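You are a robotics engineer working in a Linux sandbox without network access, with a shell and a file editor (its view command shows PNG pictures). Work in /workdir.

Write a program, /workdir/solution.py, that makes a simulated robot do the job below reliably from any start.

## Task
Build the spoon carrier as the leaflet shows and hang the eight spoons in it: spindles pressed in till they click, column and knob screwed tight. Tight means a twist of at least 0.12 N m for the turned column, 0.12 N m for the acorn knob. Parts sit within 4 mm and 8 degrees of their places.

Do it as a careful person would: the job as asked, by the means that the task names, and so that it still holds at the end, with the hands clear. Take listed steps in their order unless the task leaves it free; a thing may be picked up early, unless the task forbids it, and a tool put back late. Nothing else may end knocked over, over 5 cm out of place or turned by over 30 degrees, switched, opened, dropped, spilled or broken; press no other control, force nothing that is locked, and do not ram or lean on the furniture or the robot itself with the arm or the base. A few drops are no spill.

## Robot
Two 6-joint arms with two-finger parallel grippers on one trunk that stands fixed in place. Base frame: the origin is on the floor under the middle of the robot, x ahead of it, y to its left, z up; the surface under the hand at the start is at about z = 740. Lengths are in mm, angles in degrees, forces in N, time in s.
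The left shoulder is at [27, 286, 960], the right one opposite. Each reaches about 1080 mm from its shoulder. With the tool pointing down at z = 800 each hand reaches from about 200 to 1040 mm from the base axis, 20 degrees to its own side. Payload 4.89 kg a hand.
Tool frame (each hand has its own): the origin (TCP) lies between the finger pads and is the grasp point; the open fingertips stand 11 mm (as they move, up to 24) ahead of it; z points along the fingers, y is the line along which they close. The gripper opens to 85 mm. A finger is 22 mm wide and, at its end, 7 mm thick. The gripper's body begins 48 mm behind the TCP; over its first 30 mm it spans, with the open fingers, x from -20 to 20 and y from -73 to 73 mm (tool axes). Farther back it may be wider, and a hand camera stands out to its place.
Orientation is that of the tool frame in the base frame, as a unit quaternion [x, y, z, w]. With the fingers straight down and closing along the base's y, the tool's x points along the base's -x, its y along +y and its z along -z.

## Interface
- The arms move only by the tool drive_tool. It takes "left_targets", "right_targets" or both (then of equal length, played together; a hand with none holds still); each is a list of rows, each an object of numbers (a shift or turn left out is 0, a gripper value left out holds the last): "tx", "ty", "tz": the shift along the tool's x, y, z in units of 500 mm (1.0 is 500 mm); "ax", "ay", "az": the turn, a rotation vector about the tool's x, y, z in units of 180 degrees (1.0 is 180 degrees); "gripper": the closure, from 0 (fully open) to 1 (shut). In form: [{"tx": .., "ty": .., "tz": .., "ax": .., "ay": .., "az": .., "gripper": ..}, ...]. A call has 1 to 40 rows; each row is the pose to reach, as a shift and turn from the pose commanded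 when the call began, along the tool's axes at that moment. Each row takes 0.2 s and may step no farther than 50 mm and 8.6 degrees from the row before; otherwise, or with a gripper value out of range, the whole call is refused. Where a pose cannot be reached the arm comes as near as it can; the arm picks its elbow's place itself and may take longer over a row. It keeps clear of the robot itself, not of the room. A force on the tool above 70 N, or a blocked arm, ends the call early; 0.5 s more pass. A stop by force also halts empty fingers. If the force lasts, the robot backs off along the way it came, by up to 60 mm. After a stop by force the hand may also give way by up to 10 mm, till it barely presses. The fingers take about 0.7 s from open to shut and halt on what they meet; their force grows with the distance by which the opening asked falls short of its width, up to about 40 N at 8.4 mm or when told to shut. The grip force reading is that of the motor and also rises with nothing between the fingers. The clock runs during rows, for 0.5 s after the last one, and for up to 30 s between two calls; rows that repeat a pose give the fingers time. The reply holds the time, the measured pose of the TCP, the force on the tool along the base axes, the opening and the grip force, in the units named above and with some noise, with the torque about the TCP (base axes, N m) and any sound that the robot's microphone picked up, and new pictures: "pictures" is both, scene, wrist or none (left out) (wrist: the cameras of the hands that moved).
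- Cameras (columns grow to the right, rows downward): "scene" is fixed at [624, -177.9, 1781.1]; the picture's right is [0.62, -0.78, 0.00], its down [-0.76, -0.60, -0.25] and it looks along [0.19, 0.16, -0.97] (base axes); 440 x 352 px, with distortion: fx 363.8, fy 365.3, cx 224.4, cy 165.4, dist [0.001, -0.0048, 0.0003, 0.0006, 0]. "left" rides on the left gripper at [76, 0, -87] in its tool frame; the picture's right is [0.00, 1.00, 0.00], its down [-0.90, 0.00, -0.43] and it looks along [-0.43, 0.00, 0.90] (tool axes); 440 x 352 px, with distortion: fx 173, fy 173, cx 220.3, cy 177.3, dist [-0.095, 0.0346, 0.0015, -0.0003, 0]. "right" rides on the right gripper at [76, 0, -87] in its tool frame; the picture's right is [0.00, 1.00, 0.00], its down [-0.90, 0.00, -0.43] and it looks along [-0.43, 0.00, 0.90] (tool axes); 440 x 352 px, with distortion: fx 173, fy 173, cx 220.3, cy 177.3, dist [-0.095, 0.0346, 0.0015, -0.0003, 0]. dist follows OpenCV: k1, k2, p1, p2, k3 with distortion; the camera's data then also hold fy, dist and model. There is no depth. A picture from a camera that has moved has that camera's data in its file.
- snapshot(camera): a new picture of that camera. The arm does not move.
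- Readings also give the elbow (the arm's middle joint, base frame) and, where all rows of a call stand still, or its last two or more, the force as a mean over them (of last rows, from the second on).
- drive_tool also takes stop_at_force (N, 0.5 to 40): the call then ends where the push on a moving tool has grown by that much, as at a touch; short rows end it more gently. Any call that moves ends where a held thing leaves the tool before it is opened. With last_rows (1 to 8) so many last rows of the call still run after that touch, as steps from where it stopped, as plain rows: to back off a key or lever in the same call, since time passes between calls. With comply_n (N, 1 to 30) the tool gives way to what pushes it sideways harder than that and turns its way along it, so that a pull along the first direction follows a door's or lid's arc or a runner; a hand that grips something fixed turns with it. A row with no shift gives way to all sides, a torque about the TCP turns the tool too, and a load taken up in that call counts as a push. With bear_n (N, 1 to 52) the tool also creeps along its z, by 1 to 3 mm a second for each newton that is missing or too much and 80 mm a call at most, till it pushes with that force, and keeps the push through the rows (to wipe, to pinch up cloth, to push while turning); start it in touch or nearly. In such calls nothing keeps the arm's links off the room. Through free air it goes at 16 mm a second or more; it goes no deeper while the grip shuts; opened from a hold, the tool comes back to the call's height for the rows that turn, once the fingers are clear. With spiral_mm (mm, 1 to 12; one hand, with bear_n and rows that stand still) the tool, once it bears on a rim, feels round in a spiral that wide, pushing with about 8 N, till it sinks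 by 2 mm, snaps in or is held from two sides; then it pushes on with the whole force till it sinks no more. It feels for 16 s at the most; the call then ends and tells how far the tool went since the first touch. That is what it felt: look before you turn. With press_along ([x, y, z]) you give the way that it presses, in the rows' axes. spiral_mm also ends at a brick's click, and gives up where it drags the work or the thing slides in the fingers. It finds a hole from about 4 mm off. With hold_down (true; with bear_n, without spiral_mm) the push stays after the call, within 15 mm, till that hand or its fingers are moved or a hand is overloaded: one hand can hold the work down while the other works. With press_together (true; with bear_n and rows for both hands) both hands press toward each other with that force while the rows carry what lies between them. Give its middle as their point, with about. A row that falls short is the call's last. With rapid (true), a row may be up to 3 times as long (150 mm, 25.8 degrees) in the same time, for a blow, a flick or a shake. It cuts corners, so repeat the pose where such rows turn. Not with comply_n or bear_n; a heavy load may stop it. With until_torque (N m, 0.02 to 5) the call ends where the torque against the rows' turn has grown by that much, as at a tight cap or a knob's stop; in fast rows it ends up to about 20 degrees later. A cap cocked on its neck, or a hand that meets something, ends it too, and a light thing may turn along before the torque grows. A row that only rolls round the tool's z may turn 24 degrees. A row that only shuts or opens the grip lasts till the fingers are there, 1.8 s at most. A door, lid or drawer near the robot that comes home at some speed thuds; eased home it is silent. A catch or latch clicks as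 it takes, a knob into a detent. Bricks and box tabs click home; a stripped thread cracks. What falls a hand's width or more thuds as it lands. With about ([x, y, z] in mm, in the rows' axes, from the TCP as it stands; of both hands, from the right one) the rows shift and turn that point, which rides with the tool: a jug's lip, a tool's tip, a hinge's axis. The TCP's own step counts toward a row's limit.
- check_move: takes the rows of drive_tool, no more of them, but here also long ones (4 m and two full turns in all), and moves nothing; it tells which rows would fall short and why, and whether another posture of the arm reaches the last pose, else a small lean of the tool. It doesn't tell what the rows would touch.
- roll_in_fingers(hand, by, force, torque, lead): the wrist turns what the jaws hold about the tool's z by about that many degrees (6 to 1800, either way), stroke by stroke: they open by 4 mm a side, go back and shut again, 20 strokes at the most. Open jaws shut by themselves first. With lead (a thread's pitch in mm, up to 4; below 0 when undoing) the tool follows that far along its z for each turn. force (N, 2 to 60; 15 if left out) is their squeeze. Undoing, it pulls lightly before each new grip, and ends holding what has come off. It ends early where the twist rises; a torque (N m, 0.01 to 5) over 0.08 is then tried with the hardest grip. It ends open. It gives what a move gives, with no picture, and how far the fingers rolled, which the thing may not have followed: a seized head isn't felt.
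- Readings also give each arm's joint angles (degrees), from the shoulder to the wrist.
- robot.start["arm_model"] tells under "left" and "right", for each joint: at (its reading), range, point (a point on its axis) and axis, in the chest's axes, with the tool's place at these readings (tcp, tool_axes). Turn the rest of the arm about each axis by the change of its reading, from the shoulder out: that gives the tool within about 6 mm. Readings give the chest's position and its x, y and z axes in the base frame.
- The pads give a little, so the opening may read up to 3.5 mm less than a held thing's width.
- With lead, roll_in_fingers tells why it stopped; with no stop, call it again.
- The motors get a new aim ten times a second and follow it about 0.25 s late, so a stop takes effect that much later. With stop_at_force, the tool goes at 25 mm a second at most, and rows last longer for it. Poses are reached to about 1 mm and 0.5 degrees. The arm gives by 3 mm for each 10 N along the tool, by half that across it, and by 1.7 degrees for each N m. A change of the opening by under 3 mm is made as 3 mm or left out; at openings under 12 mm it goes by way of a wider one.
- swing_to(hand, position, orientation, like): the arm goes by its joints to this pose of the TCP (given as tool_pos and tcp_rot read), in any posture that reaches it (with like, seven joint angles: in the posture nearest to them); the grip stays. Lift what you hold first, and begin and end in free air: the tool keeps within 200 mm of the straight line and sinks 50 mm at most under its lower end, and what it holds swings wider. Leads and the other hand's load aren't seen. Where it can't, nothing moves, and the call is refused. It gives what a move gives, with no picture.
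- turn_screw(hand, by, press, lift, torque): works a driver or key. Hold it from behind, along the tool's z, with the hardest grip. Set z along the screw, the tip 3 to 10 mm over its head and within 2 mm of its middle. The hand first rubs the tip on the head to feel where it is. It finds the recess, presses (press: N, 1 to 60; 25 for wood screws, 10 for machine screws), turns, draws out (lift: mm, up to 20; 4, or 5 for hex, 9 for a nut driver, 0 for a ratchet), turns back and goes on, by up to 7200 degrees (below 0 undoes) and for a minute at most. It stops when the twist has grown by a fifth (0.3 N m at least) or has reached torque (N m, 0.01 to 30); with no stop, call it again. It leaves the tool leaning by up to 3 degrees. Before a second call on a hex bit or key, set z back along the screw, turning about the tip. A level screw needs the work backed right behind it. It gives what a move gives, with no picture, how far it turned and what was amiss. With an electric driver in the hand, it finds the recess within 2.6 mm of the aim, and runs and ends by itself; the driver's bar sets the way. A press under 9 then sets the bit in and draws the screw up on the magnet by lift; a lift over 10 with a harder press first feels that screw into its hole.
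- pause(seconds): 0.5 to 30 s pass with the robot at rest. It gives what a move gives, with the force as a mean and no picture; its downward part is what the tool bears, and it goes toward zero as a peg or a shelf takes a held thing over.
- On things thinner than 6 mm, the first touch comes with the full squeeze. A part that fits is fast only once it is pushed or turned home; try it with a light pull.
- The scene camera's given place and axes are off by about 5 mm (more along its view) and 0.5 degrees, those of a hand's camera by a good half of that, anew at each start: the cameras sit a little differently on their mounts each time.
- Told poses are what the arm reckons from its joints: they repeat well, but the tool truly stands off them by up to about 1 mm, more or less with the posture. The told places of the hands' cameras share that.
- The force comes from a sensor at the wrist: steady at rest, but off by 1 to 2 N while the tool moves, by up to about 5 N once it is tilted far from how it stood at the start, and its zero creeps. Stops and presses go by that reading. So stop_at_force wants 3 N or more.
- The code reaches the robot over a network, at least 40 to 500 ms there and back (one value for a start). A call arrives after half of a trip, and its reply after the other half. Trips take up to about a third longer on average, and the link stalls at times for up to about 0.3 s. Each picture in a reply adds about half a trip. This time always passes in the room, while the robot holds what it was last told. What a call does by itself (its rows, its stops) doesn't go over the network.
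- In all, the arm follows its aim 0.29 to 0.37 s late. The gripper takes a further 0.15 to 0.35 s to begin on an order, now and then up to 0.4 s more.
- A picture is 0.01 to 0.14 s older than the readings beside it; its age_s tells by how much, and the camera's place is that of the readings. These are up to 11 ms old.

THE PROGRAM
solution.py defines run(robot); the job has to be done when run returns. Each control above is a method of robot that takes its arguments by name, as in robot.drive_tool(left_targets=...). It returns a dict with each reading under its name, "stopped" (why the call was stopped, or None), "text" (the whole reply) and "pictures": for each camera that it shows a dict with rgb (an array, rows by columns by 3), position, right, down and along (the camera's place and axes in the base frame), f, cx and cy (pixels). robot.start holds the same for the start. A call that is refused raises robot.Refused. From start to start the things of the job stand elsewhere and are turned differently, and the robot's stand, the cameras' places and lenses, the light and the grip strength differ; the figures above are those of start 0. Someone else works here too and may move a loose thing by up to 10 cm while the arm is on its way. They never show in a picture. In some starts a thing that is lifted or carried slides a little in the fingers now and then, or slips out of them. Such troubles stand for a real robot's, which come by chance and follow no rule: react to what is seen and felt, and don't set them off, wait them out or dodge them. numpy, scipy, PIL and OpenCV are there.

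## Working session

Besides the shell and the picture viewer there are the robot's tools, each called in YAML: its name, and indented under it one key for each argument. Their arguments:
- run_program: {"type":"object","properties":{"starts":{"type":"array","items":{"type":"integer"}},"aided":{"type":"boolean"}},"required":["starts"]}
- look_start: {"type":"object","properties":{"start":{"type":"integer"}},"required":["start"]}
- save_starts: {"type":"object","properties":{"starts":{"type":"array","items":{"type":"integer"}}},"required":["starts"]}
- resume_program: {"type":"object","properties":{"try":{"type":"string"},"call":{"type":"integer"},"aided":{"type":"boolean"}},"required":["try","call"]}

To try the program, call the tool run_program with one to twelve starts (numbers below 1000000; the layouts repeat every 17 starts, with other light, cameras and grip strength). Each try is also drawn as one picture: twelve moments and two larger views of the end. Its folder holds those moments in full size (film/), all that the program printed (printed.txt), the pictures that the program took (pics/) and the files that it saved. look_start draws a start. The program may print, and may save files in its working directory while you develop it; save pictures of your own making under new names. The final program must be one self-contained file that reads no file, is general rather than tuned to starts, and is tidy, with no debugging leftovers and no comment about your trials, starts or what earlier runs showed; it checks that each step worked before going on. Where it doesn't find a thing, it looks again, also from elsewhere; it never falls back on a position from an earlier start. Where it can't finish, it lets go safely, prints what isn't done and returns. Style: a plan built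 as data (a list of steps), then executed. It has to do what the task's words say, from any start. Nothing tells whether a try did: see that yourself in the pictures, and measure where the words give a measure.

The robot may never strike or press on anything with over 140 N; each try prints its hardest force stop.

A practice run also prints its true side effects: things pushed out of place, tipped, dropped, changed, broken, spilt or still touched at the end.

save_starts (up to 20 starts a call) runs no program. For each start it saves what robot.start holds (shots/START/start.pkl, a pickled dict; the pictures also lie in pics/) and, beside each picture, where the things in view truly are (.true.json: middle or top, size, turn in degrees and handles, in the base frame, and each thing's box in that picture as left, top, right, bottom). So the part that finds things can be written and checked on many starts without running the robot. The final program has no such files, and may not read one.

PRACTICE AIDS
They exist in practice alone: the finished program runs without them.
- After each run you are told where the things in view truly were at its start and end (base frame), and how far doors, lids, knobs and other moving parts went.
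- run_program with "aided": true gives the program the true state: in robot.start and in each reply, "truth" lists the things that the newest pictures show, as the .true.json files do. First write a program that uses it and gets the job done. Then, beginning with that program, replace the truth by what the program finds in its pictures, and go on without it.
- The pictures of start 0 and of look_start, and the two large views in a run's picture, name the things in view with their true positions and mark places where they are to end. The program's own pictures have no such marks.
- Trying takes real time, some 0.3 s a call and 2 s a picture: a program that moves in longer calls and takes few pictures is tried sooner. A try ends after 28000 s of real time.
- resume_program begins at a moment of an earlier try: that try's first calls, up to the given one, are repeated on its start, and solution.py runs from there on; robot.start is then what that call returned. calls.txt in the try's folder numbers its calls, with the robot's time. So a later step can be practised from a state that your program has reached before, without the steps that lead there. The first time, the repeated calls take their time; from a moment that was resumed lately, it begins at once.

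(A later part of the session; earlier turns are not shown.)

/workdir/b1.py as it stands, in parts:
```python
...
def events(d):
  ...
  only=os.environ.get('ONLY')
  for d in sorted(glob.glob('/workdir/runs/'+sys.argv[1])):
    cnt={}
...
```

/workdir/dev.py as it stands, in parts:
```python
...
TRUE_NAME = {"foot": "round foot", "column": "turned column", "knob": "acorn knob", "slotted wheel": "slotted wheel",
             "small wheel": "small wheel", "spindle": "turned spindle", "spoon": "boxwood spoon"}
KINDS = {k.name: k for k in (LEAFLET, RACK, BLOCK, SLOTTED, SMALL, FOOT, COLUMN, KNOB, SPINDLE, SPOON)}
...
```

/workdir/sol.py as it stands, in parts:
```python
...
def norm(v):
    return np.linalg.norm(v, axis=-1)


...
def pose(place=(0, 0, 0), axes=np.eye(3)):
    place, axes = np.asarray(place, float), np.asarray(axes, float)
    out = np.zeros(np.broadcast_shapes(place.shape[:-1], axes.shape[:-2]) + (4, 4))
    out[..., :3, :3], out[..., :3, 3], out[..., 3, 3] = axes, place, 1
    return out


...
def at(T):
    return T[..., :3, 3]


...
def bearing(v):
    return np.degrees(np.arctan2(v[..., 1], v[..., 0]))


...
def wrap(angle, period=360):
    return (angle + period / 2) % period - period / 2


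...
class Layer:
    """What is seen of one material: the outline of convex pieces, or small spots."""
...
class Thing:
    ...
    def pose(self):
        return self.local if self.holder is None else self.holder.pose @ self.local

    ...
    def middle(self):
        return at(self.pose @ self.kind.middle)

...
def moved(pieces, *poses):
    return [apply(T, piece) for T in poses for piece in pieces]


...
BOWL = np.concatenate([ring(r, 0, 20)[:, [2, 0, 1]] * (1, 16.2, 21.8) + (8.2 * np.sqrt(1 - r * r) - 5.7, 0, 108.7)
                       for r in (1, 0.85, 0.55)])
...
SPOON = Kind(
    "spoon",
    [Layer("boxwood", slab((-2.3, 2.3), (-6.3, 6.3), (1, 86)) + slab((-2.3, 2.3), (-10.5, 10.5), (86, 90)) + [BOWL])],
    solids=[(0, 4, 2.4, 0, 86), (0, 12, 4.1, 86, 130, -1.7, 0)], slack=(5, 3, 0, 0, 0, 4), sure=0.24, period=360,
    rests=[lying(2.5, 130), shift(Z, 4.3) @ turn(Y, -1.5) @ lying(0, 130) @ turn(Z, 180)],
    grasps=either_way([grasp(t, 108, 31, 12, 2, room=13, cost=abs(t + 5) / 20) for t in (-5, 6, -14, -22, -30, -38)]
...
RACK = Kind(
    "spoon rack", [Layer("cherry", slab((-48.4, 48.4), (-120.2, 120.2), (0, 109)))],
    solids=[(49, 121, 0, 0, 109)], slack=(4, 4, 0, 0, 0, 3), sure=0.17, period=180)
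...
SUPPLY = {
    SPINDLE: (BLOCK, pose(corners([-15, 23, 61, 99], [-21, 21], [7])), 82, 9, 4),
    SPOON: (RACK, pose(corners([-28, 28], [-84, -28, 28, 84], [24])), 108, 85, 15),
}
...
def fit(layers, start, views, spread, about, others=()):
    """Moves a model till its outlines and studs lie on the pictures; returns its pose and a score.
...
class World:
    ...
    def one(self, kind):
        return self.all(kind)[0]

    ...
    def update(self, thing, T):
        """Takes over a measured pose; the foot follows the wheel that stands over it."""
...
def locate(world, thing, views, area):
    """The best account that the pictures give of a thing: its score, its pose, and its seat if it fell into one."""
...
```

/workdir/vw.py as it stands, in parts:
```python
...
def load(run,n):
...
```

```bash
cd /workdir; export OMP_NUM_THREADS=1; cat > b3.py <<'E'
from b1 import *
R=[]
for d in sorted(sum([glob.glob('/workdir/runs/'+p) for p in sys.argv[1:]],[])):
    for what,K,ns in events(d):
        if K is not RACK or what!='FIND' or len(ns)<2: continue
        _,w,arm=load(d,ns[-1]);th=w.one(K);vs=[load(d,n)[0] for n in ns[-2:]]
        tr=np.array([t['centre'] for t in vs[-1].truth if t['name']=='boxwood spoon' and abs(t['centre'][2]-829)<2])
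        kids=[t for t in w.things if t.holder is th]
        if not len(tr) or not kids: continue
        def err(T):
            m=at(T@SUPPLY[SPOON][1]@SPOON.middle); return norm(m[:,None,:2]-tr[None,:,:2]).min(0).max()
        s,T,_=locate(w,th,vs,np.repeat(th.middle[:2],2)+(-140,140,-140,140));w.update(th,T);T=th.pose
        others=[t for t in w.things if t.root is not th]
        bowls=Layer("boxwood",moved([BOWL],*[k.local for k in kids]))
        r=[err(T)]
        for layers in (RACK.layers+[bowls],RACK.layers+[replace(bowls,weight=2)],[bowls]):
            T2,s2=fit(layers,T,vs,(2.5,2.5,0,0,0,2),pose(th.middle),others);r.append(err(T2))
        print(d[-12:],len(kids),f'{s:.2f} {s2:.2f}',np.array(r),flush=True);R.append(r)
print(np.mean(R,0),np.max(R,0))
E
python b3.py '040*' '033_start9*' > tmp/o1 2>&1 & python b3.py '029*' '033_start10*' > tmp/o2 2>&1; wait; cat tmp/o1 tmp/o2
```

```text
/033_start95 8 0.41 0.49 [2.9 4.  4.2 4.3]
/033_start96 8 0.44 0.58 [1.7 0.8 0.8 1. ]
/033_start97 8 0.46 0.48 [3.1 3.6 3.7 3.9]
/033_start97 4 0.41 0.47 [2.2 3.2 3.4 3.6]
/033_start98 8 0.40 0.60 [1.6 2.6 2.6 2.7]
/033_start98 5 0.35 0.52 [0.8 1.2 1.4 1.7]
/033_start99 8 0.36 0.58 [2.8 3.6 3.8 4. ]
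/033_start99 7 0.36 0.49 [3.4 4.2 4.5 4.7]
/033_start99 6 0.39 0.55 [3.5 4.6 4.8 4.8]
40_start5012 8 0.42 0.58 [1.4 2.6 2.8 3.1]
40_start5012 5 0.34 0.44 [1.6 2.  2.1 2.3]
40_start5031 8 0.37 0.58 [1.3 0.5 0.4 0.6]
40_start5061 8 0.54 0.57 [1.3 1.4 1.7 2.1]
40_start5061 6 0.38 0.58 [0.8 1.3 1.4 1.7]
40_start5066 8 0.50 0.56 [1.7 2.2 2.3 2.3]
40_start5089 8 0.26 0.56 [6.7 2.7 2.8 2.8]
40_start5089 4 0.41 0.54 [2.1 2.1 2.4 2.5]
40_start5091 8 0.43 0.60 [1.5 2.1 2.3 2.6]
40_start5091 4 0.36 0.61 [4.6 3.3 3.3 3.3]
40_start5096 8 0.37 0.60 [2.1 3.4 3.6 3.8]
40_start5096 3 0.36 0.64 [1.3 3.1 3.1 3.1]
[2.3 2.6 2.7 2.9] [6.7 4.6 4.8 4.8]
/029_start68 8 0.57 0.55 [0.6 1.5 1.9 2.4]
/029_start69 8 0.43 0.56 [3.  3.7 4.  4.2]
/029_start70 8 0.32 0.56 [1.6 2.4 2.5 2.6]
/029_start70 5 0.36 0.50 [0.7 1.5 1.7 2. ]
/029_start70 5 0.36 0.53 [0.6 1.4 1.5 1.7]
/029_start70 2 0.37 0.51 [0.8 1.4 1.4 1.5]
/029_start70 2 0.36 0.51 [0.4 1.2 1.3 1.4]
/029_start72 8 0.33 0.49 [2.1 1.6 1.6 1.7]
/029_start72 2 0.32 0.42 [1.  1.5 1.6 1.8]
/029_start73 8 0.41 0.59 [1.3 2.2 2.4 2.7]
/029_start74 8 0.37 0.52 [2.5 3.6 3.7 3.8]
/029_start74 5 0.31 0.53 [2.7 3.9 4.1 4.1]
/029_start74 5 0.33 0.52 [2.7 3.8 3.9 4. ]
/029_start74 5 0.31 0.53 [2.7 3.8 3.9 4. ]
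/029_start74 5 0.33 0.52 [2.7 3.9 4.  4. ]
/029_start74 5 0.33 0.53 [2.9 4.2 4.2 4.3]
/029_start75 8 0.37 0.50 [1.8 1.9 1.9 2. ]
/029_start77 8 0.38 0.52 [2.6 2.7 2.6 2.9]
/029_start77 5 0.41 0.57 [2.8 2.7 2.7 2.8]
/029_start78 8 0.41 0.52 [3.  4.1 4.3 4.4]
/029_start78 3 0.43 0.57 [2.4 4.3 4.4 4.4]
/029_start80 8 0.43 0.50 [1.8 2.7 2.9 3.2]
/029_start82 8 0.39 0.58 [2.6 3.2 3.3 3.4]
/029_start82 7 0.33 0.55 [2.3 2.8 3.  2.9]
033_start100 8 0.34 0.48 [4.4 3.8 4.  3.9]
033_start101 8 0.38 0.54 [0.8 1.9 2.1 2.3]
033_start102 8 0.36 0.47 [1.7 2.8 3.1 3.3]
033_start103 8 0.45 0.60 [2.2 2.5 2.6 2.8]
033_start104 8 0.37 0.54 [3.6 4.7 4.7 4.7]
033_start105 8 0.36 0.54 [3.  2.1 2.1 2.1]
033_start105 7 0.36 0.55 [2.7 2.4 2.3 2.4]
033_start106 8 0.34 0.48 [2.  3.8 3.9 4.1]
[2.1 2.8 2.9 3.1] [4.4 4.7 4.7 4.7]
```

```bash
cd /workdir; export OMP_NUM_THREADS=1; python - <<'E'
s=open('b3.py').read()
s=s.replace("return norm(m[:,None,:2]-tr[None,:,:2]).min(0).max()","D=(m[:,None]-tr[None]);e=D[norm(D).argmin(0),np.arange(len(tr))]@T[:3,:3];y=[t['yaw'] for t in vs[-1].truth if t['name']=='boxwood spoon' and abs(t['centre'][2]-829)<2];return [*e.mean(0)[:2],wrap(bearing(T[:3,0])-90-np.median(y))]")
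s=s.replace("(RACK.layers+[bowls],RACK.layers+[replace(bowls,weight=2)],[bowls])","(RACK.layers+[bowls],[bowls])")
s=s.replace("np.array(r),flush","np.array(r).ravel(),flush").replace("print(np.mean(R,0),np.max(R,0))","R=np.array(R);R[...,2]=wrap(R[...,2],180);print(np.mean(R,0).ravel(),np.std(R,0).ravel(),np.abs(R-np.mean(R,0)).max(0).ravel(),sep='\\n')")
open('b3.py','w').write(s)
E
python b3.py '040*' '033_start9*' > tmp/o1 2>&1 & python b3.py '029*' '033_start10*' > tmp/o2 2>&1; wait; tail -n 12 tmp/o1; tail -n 3 tmp/o2
```

```text
40_start5061 8 0.55 0.57 [-0.4  0.   0.6  0.9 -0.1  0.4  1.5 -0.4  0.3]
40_start5061 6 0.39 0.58 [-0.1  0.3  0.1  0.9 -0.1 -0.1  1.3 -0.2  0. ]
40_start5066 8 0.50 0.56 [-0.4  1.4 -0.   0.8  1.4 -0.4  1.4  1.1 -0.1]
40_start5089 8 0.26 0.56 [-2.4  1.8 -1.8  1.9  1.4  0.3  2.1  1.3  0.3]
40_start5089 4 0.41 0.55 [-0.1  1.   0.5  1.3  0.7 -0.   1.9  0.5  0.1]
40_start5091 8 0.43 0.59 [-0.  -1.1 -0.1  1.1 -1.2 -0.   1.6 -1.4 -0. ]
40_start5091 4 0.36 0.61 [-1.3  1.5  2.   2.   2.1  0.1  2.2  2.   0.1]
40_start5096 8 0.37 0.60 [1.6 0.5 0.4 2.9 0.5 0.2 3.4 0.4 0.3]
40_start5096 3 0.36 0.64 [ 0.9  0.2 -0.1  2.2  0.3 -0.4  2.4  0.3 -0.3]
[0.4 0.6 0.1 1.8 0.5 0.  2.2 0.4 0.1]
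[1.3 0.8 0.7 1.  0.9 0.4 1.  0.9 0.3]
[2.7 1.7 1.9 1.8 1.7 1.  1.8 1.8 0.9]
[ 0.7  0.5 -0.   1.9  0.5 -0.2  2.3  0.4 -0.1]
[1.2 1.4 0.3 1.1 1.3 0.3 1.1 1.3 0.3]
[2.5 3.1 0.7 2.1 3.  0.7 2.3 2.9 0.7]
```

```bash
cd /workdir; export OMP_NUM_THREADS=1; cat > /tmp/w.py <<'E'
from vw import *
W=pickle.load(open('tmp/worlds.pkl','rb'))
print([n for n,T in W[0]])
for i in range(17):
    print(i,*[f"{T[0,3]:.0f},{T[1,3]:.0f}/{bearing(T[:3,1])-90:.0f}" for n,T in W[i]])
C=[]
for f in glob.glob('shots/*/start.pkl'):
    s=pickle.load(open(f,'rb'));C.append([*s['chest position'],*np.ravel(s['chest axes']),*s['left_tool_pos'],*s['right_tool_pos'],*s['left_tcp_rot'],*s['right_tcp_rot'],*s['left_joint angles'],*s['right_joint angles']])
print(np.min(C,0));print(np.max(C,0))
E
PYTHONPATH=. python /tmp/w.py; awk 'length>120{print FILENAME": "FNR}' src/*.py
```

```text
src/c_view.py: 53Traceback (most recent call last):
  File "/tmp/w.py", line 1, in <module>
    from vw import *
  File "/workdir/vw.py", line 1, in <module>
    import sol,pickle,glob,sys,os
  File "/workdir/sol.py", line 11, in <module>
    import cv2
ModuleNotFoundError: No module named 'cv2'
```

```bash
cd /workdir; export OMP_NUM_THREADS=1; cp /tmp/w.py w9.py; python w9.py
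```

```text
['leaflet', 'spoon rack', 'spindle block', 'slotted wheel', 'small wheel', 'foot', 'column', 'knob', 'front']
0 1095,64/5 842,-269/-11 932,282/82 749,339/-26 715,20/-10 889,-42/0 1025,287/-116 975,-236/-88 602,0/0
1 1068,97/4 802,-309/1 926,276/63 727,386/-2 695,228/2 844,-56/0 1012,133/-171 991,-150/-221 602,0/0
2 978,219/1 895,-182/19 882,363/87 717,459/12 859,64/15 711,-193/0 615,191/71 731,145/75 602,0/0
3 1108,-6/1 916,-308/-10 880,217/88 720,286/-9 705,13/34 899,-80/0 1000,108/-77 724,-159/-149 602,0/0
4 1071,160/-12 889,-84/-12 937,336/83 724,386/-18 674,215/-0 696,-8/0 704,123/37 728,-261/8 602,0/0
5 1076,-59/-3 804,-250/26 892,257/81 745,382/36 764,2/11 926,-18/0 999,395/-189 721,210/89 602,0/0
6 1100,-81/-1 901,-357/-13 898,175/-89 734,329/-29 734,-14/-7 910,-125/0 950,-62/50 691,-421/-233 602,0/0
7 1038,110/10 824,-277/14 925,278/83 722,307/-2 697,-31/2 846,11/0 668,142/-3 901,-101/-195 602,0/0
8 1092,-37/-5 831,-267/19 926,250/87 717,315/-27 717,41/-8 948,20/0 1041,319/-115 723,-63/-43 602,0/0
9 1090,140/-4 801,-166/-3 922,309/-84 743,457/-25 714,217/-6 965,71/0 735,63/67 921,-190/88 602,0/0
10 1082,76/-1 853,-222/-23 899,320/-90 706,317/11 772,80/4 984,77/0 941,335/-32 728,-114/-156 602,0/0
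11 1083,-27/-2 879,-272/8 915,259/83 729,429/-15 722,149/-8 685,-292/0 888,6/30 848,-24/-184 602,0/0
12 1094,112/1 830,-215/-17 906,352/-89 700,473/-11 698,217/-19 886,68/0 1002,236/50 986,-107/-219 602,0/0
13 1038,28/-14 853,-180/18 904,342/84 704,564/21 752,260/19 776,86/0 887,567/-75 913,37/-49 602,0/0
14 1113,5/0 757,-160/32 900,327/-89 721,444/3 737,214/-1 999,-9/0 823,224/-66 748,110/-156 602,0/0
15 1060,53/-15 884,-136/-17 885,379/77 708,499/7 701,115/21 905,105/0 719,469/-98 790,-320/-61 602,0/0
16 1042,-75/-11 856,-316/-0 913,292/-81 706,359/32 682,125/21 716,-195/0 941,330/-195 864,-103/-70 602,0/0
[  -0.2   -0.3  959.7    1.     0.     0.     0.     1.     0.     0.     0.     1.   376.8   93.4 1003.2  376.1 -638.2 1002.9   -0.     1.    -0.    -0.    -0.     1.
   -0.    -0.   -53.7  -18.9    0.    79.5   87.3   89.8  -53.7  -55.   -18.3    0.    79.7   94.2   89.9  -54.9]
[   0.2    0.2  960.3    1.     0.     0.     0.     1.     0.     0.     0.     1.   714.8  626.7 1143.8  708.7 -158.5 1112.9    0.     1.     0.     0.     0.     1.
    0.     0.    20.3   23.2    0.   122.7  110.5   90.1   20.6   14.4   23.5    0.   121.4  110.3   90.2   14.4]
```

```bash
cd /workdir; ls; wc -l src/*.py; cat build.sh; cat mk.sh
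```

```text
__pycache__
a1.py
a2.py
a3.py
a4.py
a5.py
a6.py
a7.py
a8.py
b1.py
b2.py
b3.py
build.sh
c1.py
c2.py
c3.py
c4.py
c5.py
c6.py
cal1.py
crop.py
data.py
dev.py
dims.py
ds.py
e1.py
e2.py
e3.py
e4.py
ed.py
fake.py
kin.py
lg.sh
lib0.py
lib1.py
lib2.py
m2.py
m3.py
m4.py
meas.py
mk.sh
mont.py
pics
runs
shots
sigcheck.py
sol.py
solution.py
src
src_old1
src_old2
src_old3
src_old4
start0
t1.py
t2.py
t3.py
t4.py
t5.py
t6.py
t7.py
t8.py
tmp
tt.py
u1.py
u2.py
u3.py
u4.py
u5.py
u6.py
u7.py
u8.py
u9.py
v1.py
v2.py
vw.py
w1.py
w2.py
w3.py
w9.py
x1.py
x2.py
x3.py
x4.py
x5.py
x6.py
x7.py
y1.py
y2.py
z1.py
z2.py
z3.py
z4.py
z5.py
z6.py
z7.py
z8.py
  105 src/a_base.py
   93 src/b_robot.py
  172 src/c_view.py
  278 src/d_parts.py
  174 src/e_fit.py
  306 src/f_plan.py
  132 src/g_arm.py
  445 src/h_job.py
 1705 total
cd /workdir; cat src/[a-z]_*.py > sol.py
# usage: [DROPS="{...}"] [SHARE=0.6] [SKIP="(..)"] sh mk.sh [LAST] [RESUME]
cd /workdir; sh build.sh; cat sol.py dev.py > solution.py
echo "LAST = ${1:-99}" >> solution.py
echo "DROPS = ${DROPS:-None}; DROP_SHARE = ${SHARE:-1}; SKIP = ${SKIP:-()}; CAP = ${CAP:-99999}" >> solution.py
if [ -n "$2" ]; then echo "RESUME = '$2'" >> solution.py; else echo "RESUME = None" >> solution.py; fi
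python -c "import ast;ast.parse(open('solution.py').read())"
```

```bash
cd /workdir; cat src/a_base.py src/b_robot.py src/c_view.py
```

```text
"""Builds the spoon carrier from its leaflet and hangs the eight spoons in it.

Lengths are in mm, angles in degrees, forces in N. A pose is a 4 x 4 matrix, and
the geometry functions take stacks of poses as well. Each part has its origin at
the middle of its lower end and its z along its axis.
"""
import copy
import itertools
from dataclasses import dataclass, field, replace

import cv2
import numpy as np
from scipy.ndimage import map_coordinates
from scipy.optimize import least_squares, linear_sum_assignment
from scipy.spatial import cKDTree
from scipy.spatial.transform import Rotation

TABLE = 740.0
HANDS = {"left": 1.0, "right": -1.0}
X, Y, Z = np.eye(3)
RANDOM = np.random.default_rng(0)


class Trouble(Exception):
    """An attempt went wrong; the step may be tried again."""


# ---------------------------------------------------------------- poses

def norm(v):
    return np.linalg.norm(v, axis=-1)


def unit(v):
    return v / np.maximum(norm(v), 1e-9)[..., None]


def dot(a, b):
    return (a * b).sum(-1)


def pose(place=(0, 0, 0), axes=np.eye(3)):
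    place, axes = np.asarray(place, float), np.asarray(axes, float)
    out = np.zeros(np.broadcast_shapes(place.shape[:-1], axes.shape[:-2]) + (4, 4))
    out[..., :3, :3], out[..., :3, 3], out[..., 3, 3] = axes, place, 1
    return out


def spin(vector):
    """The pose turned by a rotation vector."""
    vector = np.asarray(vector, float)
    axes = Rotation.from_rotvec(np.radians(vector).reshape(-1, 3)).as_matrix()
    return pose(axes=axes.reshape(vector.shape[:-1] + (3, 3)))


def turn(axis, angle):
    return spin(np.multiply.outer(angle, axis))


def shift(axis, length):
    return pose(np.multiply.outer(length, axis))


def inverse(T):
    axes = np.swapaxes(T[..., :3, :3], -1, -2)
    return pose(-(axes @ T[..., :3, 3:])[..., 0], axes)


def at(T):
    return T[..., :3, 3]


def apply(T, points):
    return points @ np.swapaxes(T[..., :3, :3], -1, -2) + T[..., None, :3, 3]


def rotation_vector(T):
    vector = Rotation.from_matrix(T[..., :3, :3].reshape(-1, 3, 3)).as_rotvec(degrees=True)
    return vector.reshape(T.shape[:-2] + (3,))


def bearing(v):
    return np.degrees(np.arctan2(v[..., 1], v[..., 0]))


def slant(v):
    """The angle between a unit vector and the vertical."""
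    return np.degrees(np.arccos(np.clip(v[..., 2], -1, 1)))


def wrap(angle, period=360):
    return (angle + period / 2) % period - period / 2


def grid(*ranges):
    """All combinations of the given values, one array for each range."""
    return [a.ravel() for a in np.meshgrid(*ranges, indexing="ij")]


def ring(radius, height, count=24, start=0.0):
    a = np.radians(start + np.arange(count) * 360 / count)
    return np.stack([radius * np.cos(a), radius * np.sin(a), np.full(count, float(height))], -1)


DOWN = turn(Y, 180)


# ---------------------------------------------------------------- the robot's build

CAMERA = np.array([76.0, 0.0, -87.0])
LINK_RADIUS = 72.0
JOINT_LOW = np.array([-165, -90, 8, -60, 12, -172.0])
JOINT_HIGH = np.array([165, 108, 158, 268, 165, 172.0])


def fingertip(gap):
    """How far the fingertips stand ahead of the TCP."""
    return np.sqrt(57.5 ** 2 - (gap / 2 - 5.5) ** 2) - 33


def corners(xs, ys, zs):
    return np.stack(grid(xs, ys, zs), -1).astype(float)


def finger_pieces(gap):
    """Convex pieces that cover the gripper as its own camera sees it."""
    tip, half = fingertip(gap), gap / 2
    pad = corners([-11, 11], [half, half + 8], [tip, tip - 38])
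    heel = corners([-14, 14], [half + 1, half + 22], [tip - 41, tip - 50])
    links = np.r_[heel, corners([-14, 14], [4, 70], [-62])]
    finger = [pad, np.r_[pad[1::2], heel, corners([-8, 8], [half + 12], [tip - 15])], links]
    return finger + [piece * [1, -1, 1] for piece in finger] + [corners([-20, 20], [-45, 45], [-52, -62])]


def hand_spheres(gap):
    """Spheres (x, y, z, radius) that cover the gripper and its camera."""
    tip, half = fingertip(gap), gap / 2
    finger = [(x, half + 4, tip - back, 4) for x in (-7, 0, 7) for back in (4, 11, 18)]
    finger += [(x, half + 7, tip - back, 7) for x in (-4, 4) for back in (25, 34)]
    finger += [(0, y, z, 14) for y, z in np.linspace((half + 12, tip - 47), (44 + 0.35 * half, -56), 3)]
    finger += [(0, 26, -68, 22), (0, 42 + 0.25 * half, -68, 22)]
    side = finger + [(-42, 8, -93, 17), (-42, 8, -111, 17)]
    body = [(0, 0, -68, 22), (0, 0, -112, 40), (0, 0, -150, 44), (0, 0, -195, 48), (52, 0, -114, 16), (84, 0, -99, 29)]
    return np.r_[side, np.multiply(side, (1, -1, 1, 1)), body]


def shoulder(hand):
    return np.array([60, 420 * HANDS[hand], 960])


@dataclass
class Posture:
    """How an arm stands for a stack of tool poses."""
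    possible: np.ndarray
    strain: np.ndarray
    roll: np.ndarray
    links: np.ndarray


def posture(hand, tools):
    side, way = HANDS[hand], tools[..., :3, 2]
    wrist = at(tools) - 242 * way - shoulder(hand)
    swing = np.radians(bearing(wrist)) + side * np.arcsin(np.minimum(134 / norm(wrist[..., :2]), 1))
    out = np.stack([np.cos(swing), np.sin(swing), 0 * swing], -1)
    across = np.cross(Z, out)
    link = unit(np.cross(way, across))
    knuckle = wrist - 100 * link
    ahead, up = dot(knuckle, out), knuckle[..., 2]
    stretch = np.hypot(ahead, up)
    bend = np.arccos(np.clip((stretch ** 2 - 425 ** 2 - 392 ** 2) / (2 * 425 * 392), -1, 1))
    lift = np.arctan2(ahead, up) - np.arctan2(392 * np.sin(bend), 425 + 392 * np.cos(bend))
    pitch = lift + bend - np.arctan2(dot(link, out), link[..., 2])
    roll = -side * np.arctan2(dot(np.cross(tools[..., :3, 0], link), way), -dot(link, tools[..., :3, 0]))
    angles = np.degrees(np.stack([-side * swing, lift, bend, pitch + np.pi / 2,
                                  np.pi / 2 + side * np.arcsin(dot(way, across).clip(-1, 1)), roll], -1))
    angles[..., 3] = wrap(angles[..., 3] - 104) + 104
    spare = np.minimum(angles - JOINT_LOW, JOINT_HIGH - angles)
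    elbow = 425 * (np.sin(lift)[..., None] * out + np.cos(lift)[..., None] * Z)
    forearm = ahead[..., None] * out + up[..., None] * Z
    links = [wrist, knuckle, (wrist + knuckle) / 2, (knuckle + forearm) / 2]
    links += [forearm + t * (elbow - forearm) for t in (0, 0.15, 0.3, 0.45, 0.6)]
    strain = ((1 - spare / (25, 10, 22, 25, 30, 12)).clip(0) ** 2).sum(-1) * 2
    return Posture((spare > 0).all(-1), strain, angles[..., 5], np.stack(links, -2) + shoulder(hand))


def between(hand, start, end, stride=None, swing=None, shares=None):
    """Poses on the straight way from start to end, rolling the way that the wrist allows."""
    axis = np.cross(start[:3, 2], end[:3, 2])
    tilt = unit(axis) * np.degrees(np.arctan2(norm(axis), start[:3, 2] @ end[:3, 2]))
    twist = bearing((inverse(spin(tilt) @ start) @ end)[:3, 0])
    rolls = posture(hand, np.array([start, end])).roll
    twist += 360 * round((HANDS[hand] * (rolls[0] - rolls[1]) - twist) / 360)
    if shares is None:
        count = max(1, norm(at(end) - at(start)) / stride, np.hypot(norm(tilt), twist) / swing)
        shares = np.linspace(0, 1, int(np.ceil(count)) + 1)[1:]
    poses = turn(tilt, shares) @ start @ turn(Z, shares * twist)
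    poses[:, :3, 3] = at(start) + np.outer(shares, at(end) - at(start))
    return poses


# ---------------------------------------------------------------- pictures

AREA = (560.0, 1240.0, -720.0, 780.0)
BURNT = 250  # From this value on, a colour channel counts as overexposed.


def blur(image, sigma):
    return cv2.GaussianBlur(image, (0, 0), sigma) if sigma > 0.3 else image


def lookup(image, uv):
    """The image's values at pixel positions of any shape; zero outside."""
    flat = np.ascontiguousarray(uv, np.float32).reshape(-1, uv.shape[-2], 2)
    values = cv2.remap(image, flat, None, cv2.INTER_LINEAR)
    return values.reshape(uv.shape[:-1] + image.shape[2:])


def plane(area, height, cell):
    """The points of a level raster: rows along x, columns along y."""
    x, y = np.meshgrid(np.arange(*area[:2], cell), np.arange(*area[2:], cell), indexing="ij")
    return np.stack([x, y, np.full_like(x, height)], -1)


def table_colour(colours, guess=None):
    """The commonest of the colours; with a guess, the nearest common tint, as bright as the guess."""
    tints = unit(colours[colours.max(1) < BURNT])
    if guess is None:
        tint = tints[20 * cKDTree(tints).query_ball_point(tints[::20], 0.012, return_length=True).argmax()]
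        guess = tint * np.median((colours / tint).max(1))
    tint = unit(guess)
    for _ in range(8):
        alike = tints[norm(tints - tint) < 0.034]
        tint = unit(np.median(alike, 0)) if len(alike) > 30 else tint
    return tint * norm(guess)


class View:
    """One picture of a hand camera, as maps of how much each pixel looks like a material."""

    def __init__(self, picture, tool, gap, trim, colour):
        self.picture, self.tool, self.gap = picture, tool, gap
        self.rgb = picture["rgb"].astype(np.float32)
        self.set_trim(trim)
        fingers = self.silhouette([apply(tool, piece) for piece in finger_pieces(gap)])
        self.open = 1 - cv2.dilate(fingers, np.ones((5, 5) if trim.any() else (13, 13)))
        uv = self.project(plane((640, 1080, -650, 700), TABLE, 10))
        self.colours = lookup(self.rgb, uv)[lookup(self.open, uv) > 0.9]
        even = self.rgb / table_colour(self.colours, colour).astype(np.float32)
        # Where wood is overexposed, its other channels stand in; the yellow woods are the first to lose their green.
        burnt, peak = self.rgb > BURNT, even.max(2, keepdims=True)
        even = np.where(burnt & ~burnt.all(2, keepdims=True) & (peak < 1.32), peak + np.float32(0.2) * burnt[..., 1:2], even)
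        grey = even.mean(2)
        light = blur(grey * self.open, 5) / (blur(self.open, 5) + 1e-3) + 0.077
        red, yellow = (even[..., 0] - even[..., 1]) / light, (even[..., 1] - even[..., 2]) / light
        bright = grey / light - 1
        self.grey = grey
        self.maps = {
            "walnut": np.clip((red - 0.6 * yellow) / 0.17, -0.3, 1),
            "boxwood": np.clip((yellow - 1.3 * red + 4 * (red + 0.2).clip(None, 0) - 0.02) / 0.22, -0.3, 1),
            "pine": np.clip((yellow - 0.5 * red + 0.15 * bright) / 0.13, -0.3, 1),
            "cherry": np.clip((red + yellow) / 0.3, -0.3, 1),
            "paper": np.clip(-(red + yellow) / 0.3, 0, 1),
            "brass": np.clip((blur(yellow - 0.5 * red, 0.8) - blur(yellow - 0.5 * red, 3.5)) / 0.12, -0.3, 1.5),
            "table": 1 - np.clip(np.hypot(blur(red, 1), blur(yellow, 1)) / 0.07 - 1.2, 0, 1),
        }

    def set_trim(self, trim):
        """Corrects the camera's told pose by a shift and a turn in its own axes."""
        told = pose(self.picture["position"],
                    np.transpose([self.picture[k] for k in ("right", "down", "along")]))
        self.camera = told @ pose(trim[:3]) @ spin(trim[3:])
        self.eye = at(self.camera)

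    def project(self, points):
        p = self.picture
        q = (points - self.eye) @ self.camera[:3, :3]
        depth = np.maximum(q[..., 2], 0.4 * np.hypot(q[..., 0], q[..., 1]) + 1e-6)
        x, y = q[..., 0] / depth, q[..., 1] / depth
        r2 = x * x + y * y
        k1, k2, p1, p2, k3 = p["dist"]
        gain = np.maximum(1 + r2 * (k1 + r2 * (k2 + r2 * k3)), 0.7)
        return np.stack([p["cx"] + p["f"] * (x * gain + 2 * p1 * x * y + p2 * (r2 + 2 * x * x)),
                         p["cy"] + p["fy"] * (y * gain + 2 * p2 * x * y + p1 * (r2 + 2 * y * y))], -1)

    def silhouette(self, pieces, zoom=1):
        mask = np.zeros(np.multiply(self.rgb.shape[:2], zoom), np.float32)
        for piece in pieces:
            corners = ((self.project(piece) + 0.5) * zoom - 0.5) * 16
            cv2.fillConvexPoly(mask, cv2.convexHull(corners.round().astype(np.int32)), 1, shift=4)
        return mask

    def without(self, things):
        """The same picture with the things blanked out."""
        view = copy.copy(self)
        hidden = self.silhouette([piece for thing in things for piece in moved(thing.kind.pieces, thing.pose)])
        view.open = self.open * (1 - cv2.dilate(hidden, np.ones((5, 5))))
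        return view

    def outline(self, pieces):
        """Samples of a body's outline: the body's point, the pixels from it to the edge, the edge's normal."""
        zoom = 3
        mask = self.silhouette(pieces, zoom).astype(np.uint8)
        points, pixels, normals = np.concatenate(pieces), [np.zeros((0, 2))], [np.zeros((0, 2))]
        loops = [c[:, 0] for c in cv2.findContours(mask, cv2.RETR_EXTERNAL, cv2.CHAIN_APPROX_NONE)[0]]
        stride = max(3, sum(map(len, loops)) // 140)
        for loop in loops:
            along = unit(np.roll(loop, -4, 0) - np.roll(loop, 4, 0))[::stride]
            pixels.append((loop[::stride] + 0.5) / zoom - 0.5)
            normals.append(along[:, ::-1] * [-1, 1])
        pixels, normals = np.concatenate(pixels), np.concatenate(normals)
        projected = self.project(points)
        nearest = cKDTree(projected).query(pixels)[1]
        return points[nearest], pixels - projected[nearest], normals


def calibrate(views):
    """Finds how a hand camera sits on its mount: the table's grain must coincide in all its views."""
    cell, tile, search = 2.0, 32, 8
    raster = plane(AREA, TABLE, cell)
    trim = np.zeros(6)
    for _ in range(2):
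        grains = []
        for view in views:
            view.set_trim(trim)
            uv = view.project(raster)
            steep = unit(view.eye - raster)[..., 2] > 0.62
            bare = (lookup(view.maps["table"] * view.open, uv) > 0.7) & steep
            bare = cv2.erode(bare.astype(np.float32), np.ones((5, 5)))
            shade = np.log(lookup(view.grey, uv) + 0.077)
            grain = blur(shade, 0.9) - blur(shade * bare, 3.5) / (blur(bare, 3.5) + 1e-4)
            grains.append((np.tanh(grain / 0.04) * bare, bare))
        matches = []
        corners = grid(*[np.arange(search, n - tile - search, tile * 3 // 4) for n in raster.shape[:2]])
        for (a, b), (i, j) in itertools.product(itertools.combinations(range(len(views)), 2), zip(*corners)):
            patch = np.s_[i:i + tile, j:j + tile]
            if (grains[a][1][patch] * grains[b][1][patch]).mean() < 0.6:
                continue
            around = grains[b][0][i - search:i + tile + search, j - search:j + tile + search]
            likeness = cv2.matchTemplate(around, grains[a][0][patch], cv2.TM_CCOEFF_NORMED)
            _, best, _, (col, row) = cv2.minMaxLoc(likeness)
            if best < 0.5 or not (0 < row < 2 * search and 0 < col < 2 * search):
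                continue
            c = likeness[row - 1:row + 2, col - 1:col + 2]
            cross = (c[0, 2] + c[2, 0] - c[0, 0] - c[2, 2]) / 4
            curve = np.array([[2 * best - c[0, 1] - c[2, 1], cross], [cross, 2 * best - c[1, 0] - c[1, 2]]])
            if np.linalg.eigvalsh(curve)[0] < 0.005:
                continue
            offset = np.linalg.solve(curve, [(c[2, 1] - c[0, 1]) / 2, (c[1, 2] - c[1, 0]) / 2])
            middle = raster[i + tile // 2, j + tile // 2]
            other = middle + np.append(offset + [row - search, col - search], 0) * cell
            matches.append((a, b, middle, other, np.linalg.cholesky(curve / (1.1 - best)).T))
        if len(matches) < 25:
            raise Trouble("too little of the table was seen to calibrate a camera")
        first, second, here, there, weight = map(np.array, zip(*matches))
        cameras = np.array([view.camera for view in views])
        told = cameras @ inverse(pose(trim[:3]) @ spin(trim[3:]))
        rays = [apply(inverse(cameras[k]), p[:, None])[:, 0] for k, p in ((first, here), (second, there))]

        def mismatch(guess):
            ends = []
            for k, ray in zip((first, second), rays):
                camera = (told @ pose(guess[:3]) @ spin(guess[3:]))[k]
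                way = (camera[:, :3, :3] @ ray[..., None])[..., 0]
                ends.append(at(camera) + way * ((TABLE - at(camera)[:, 2]) / way[:, 2])[:, None])
            return np.r_[(weight @ (ends[0] - ends[1])[:, :2, None]).ravel(), guess * ([0.1] * 3 + [1] * 3)]

        trim = least_squares(mismatch, trim, loss="cauchy", f_scale=0.5).x
    for view in views:
        view.set_trim(trim)
    return trim
```

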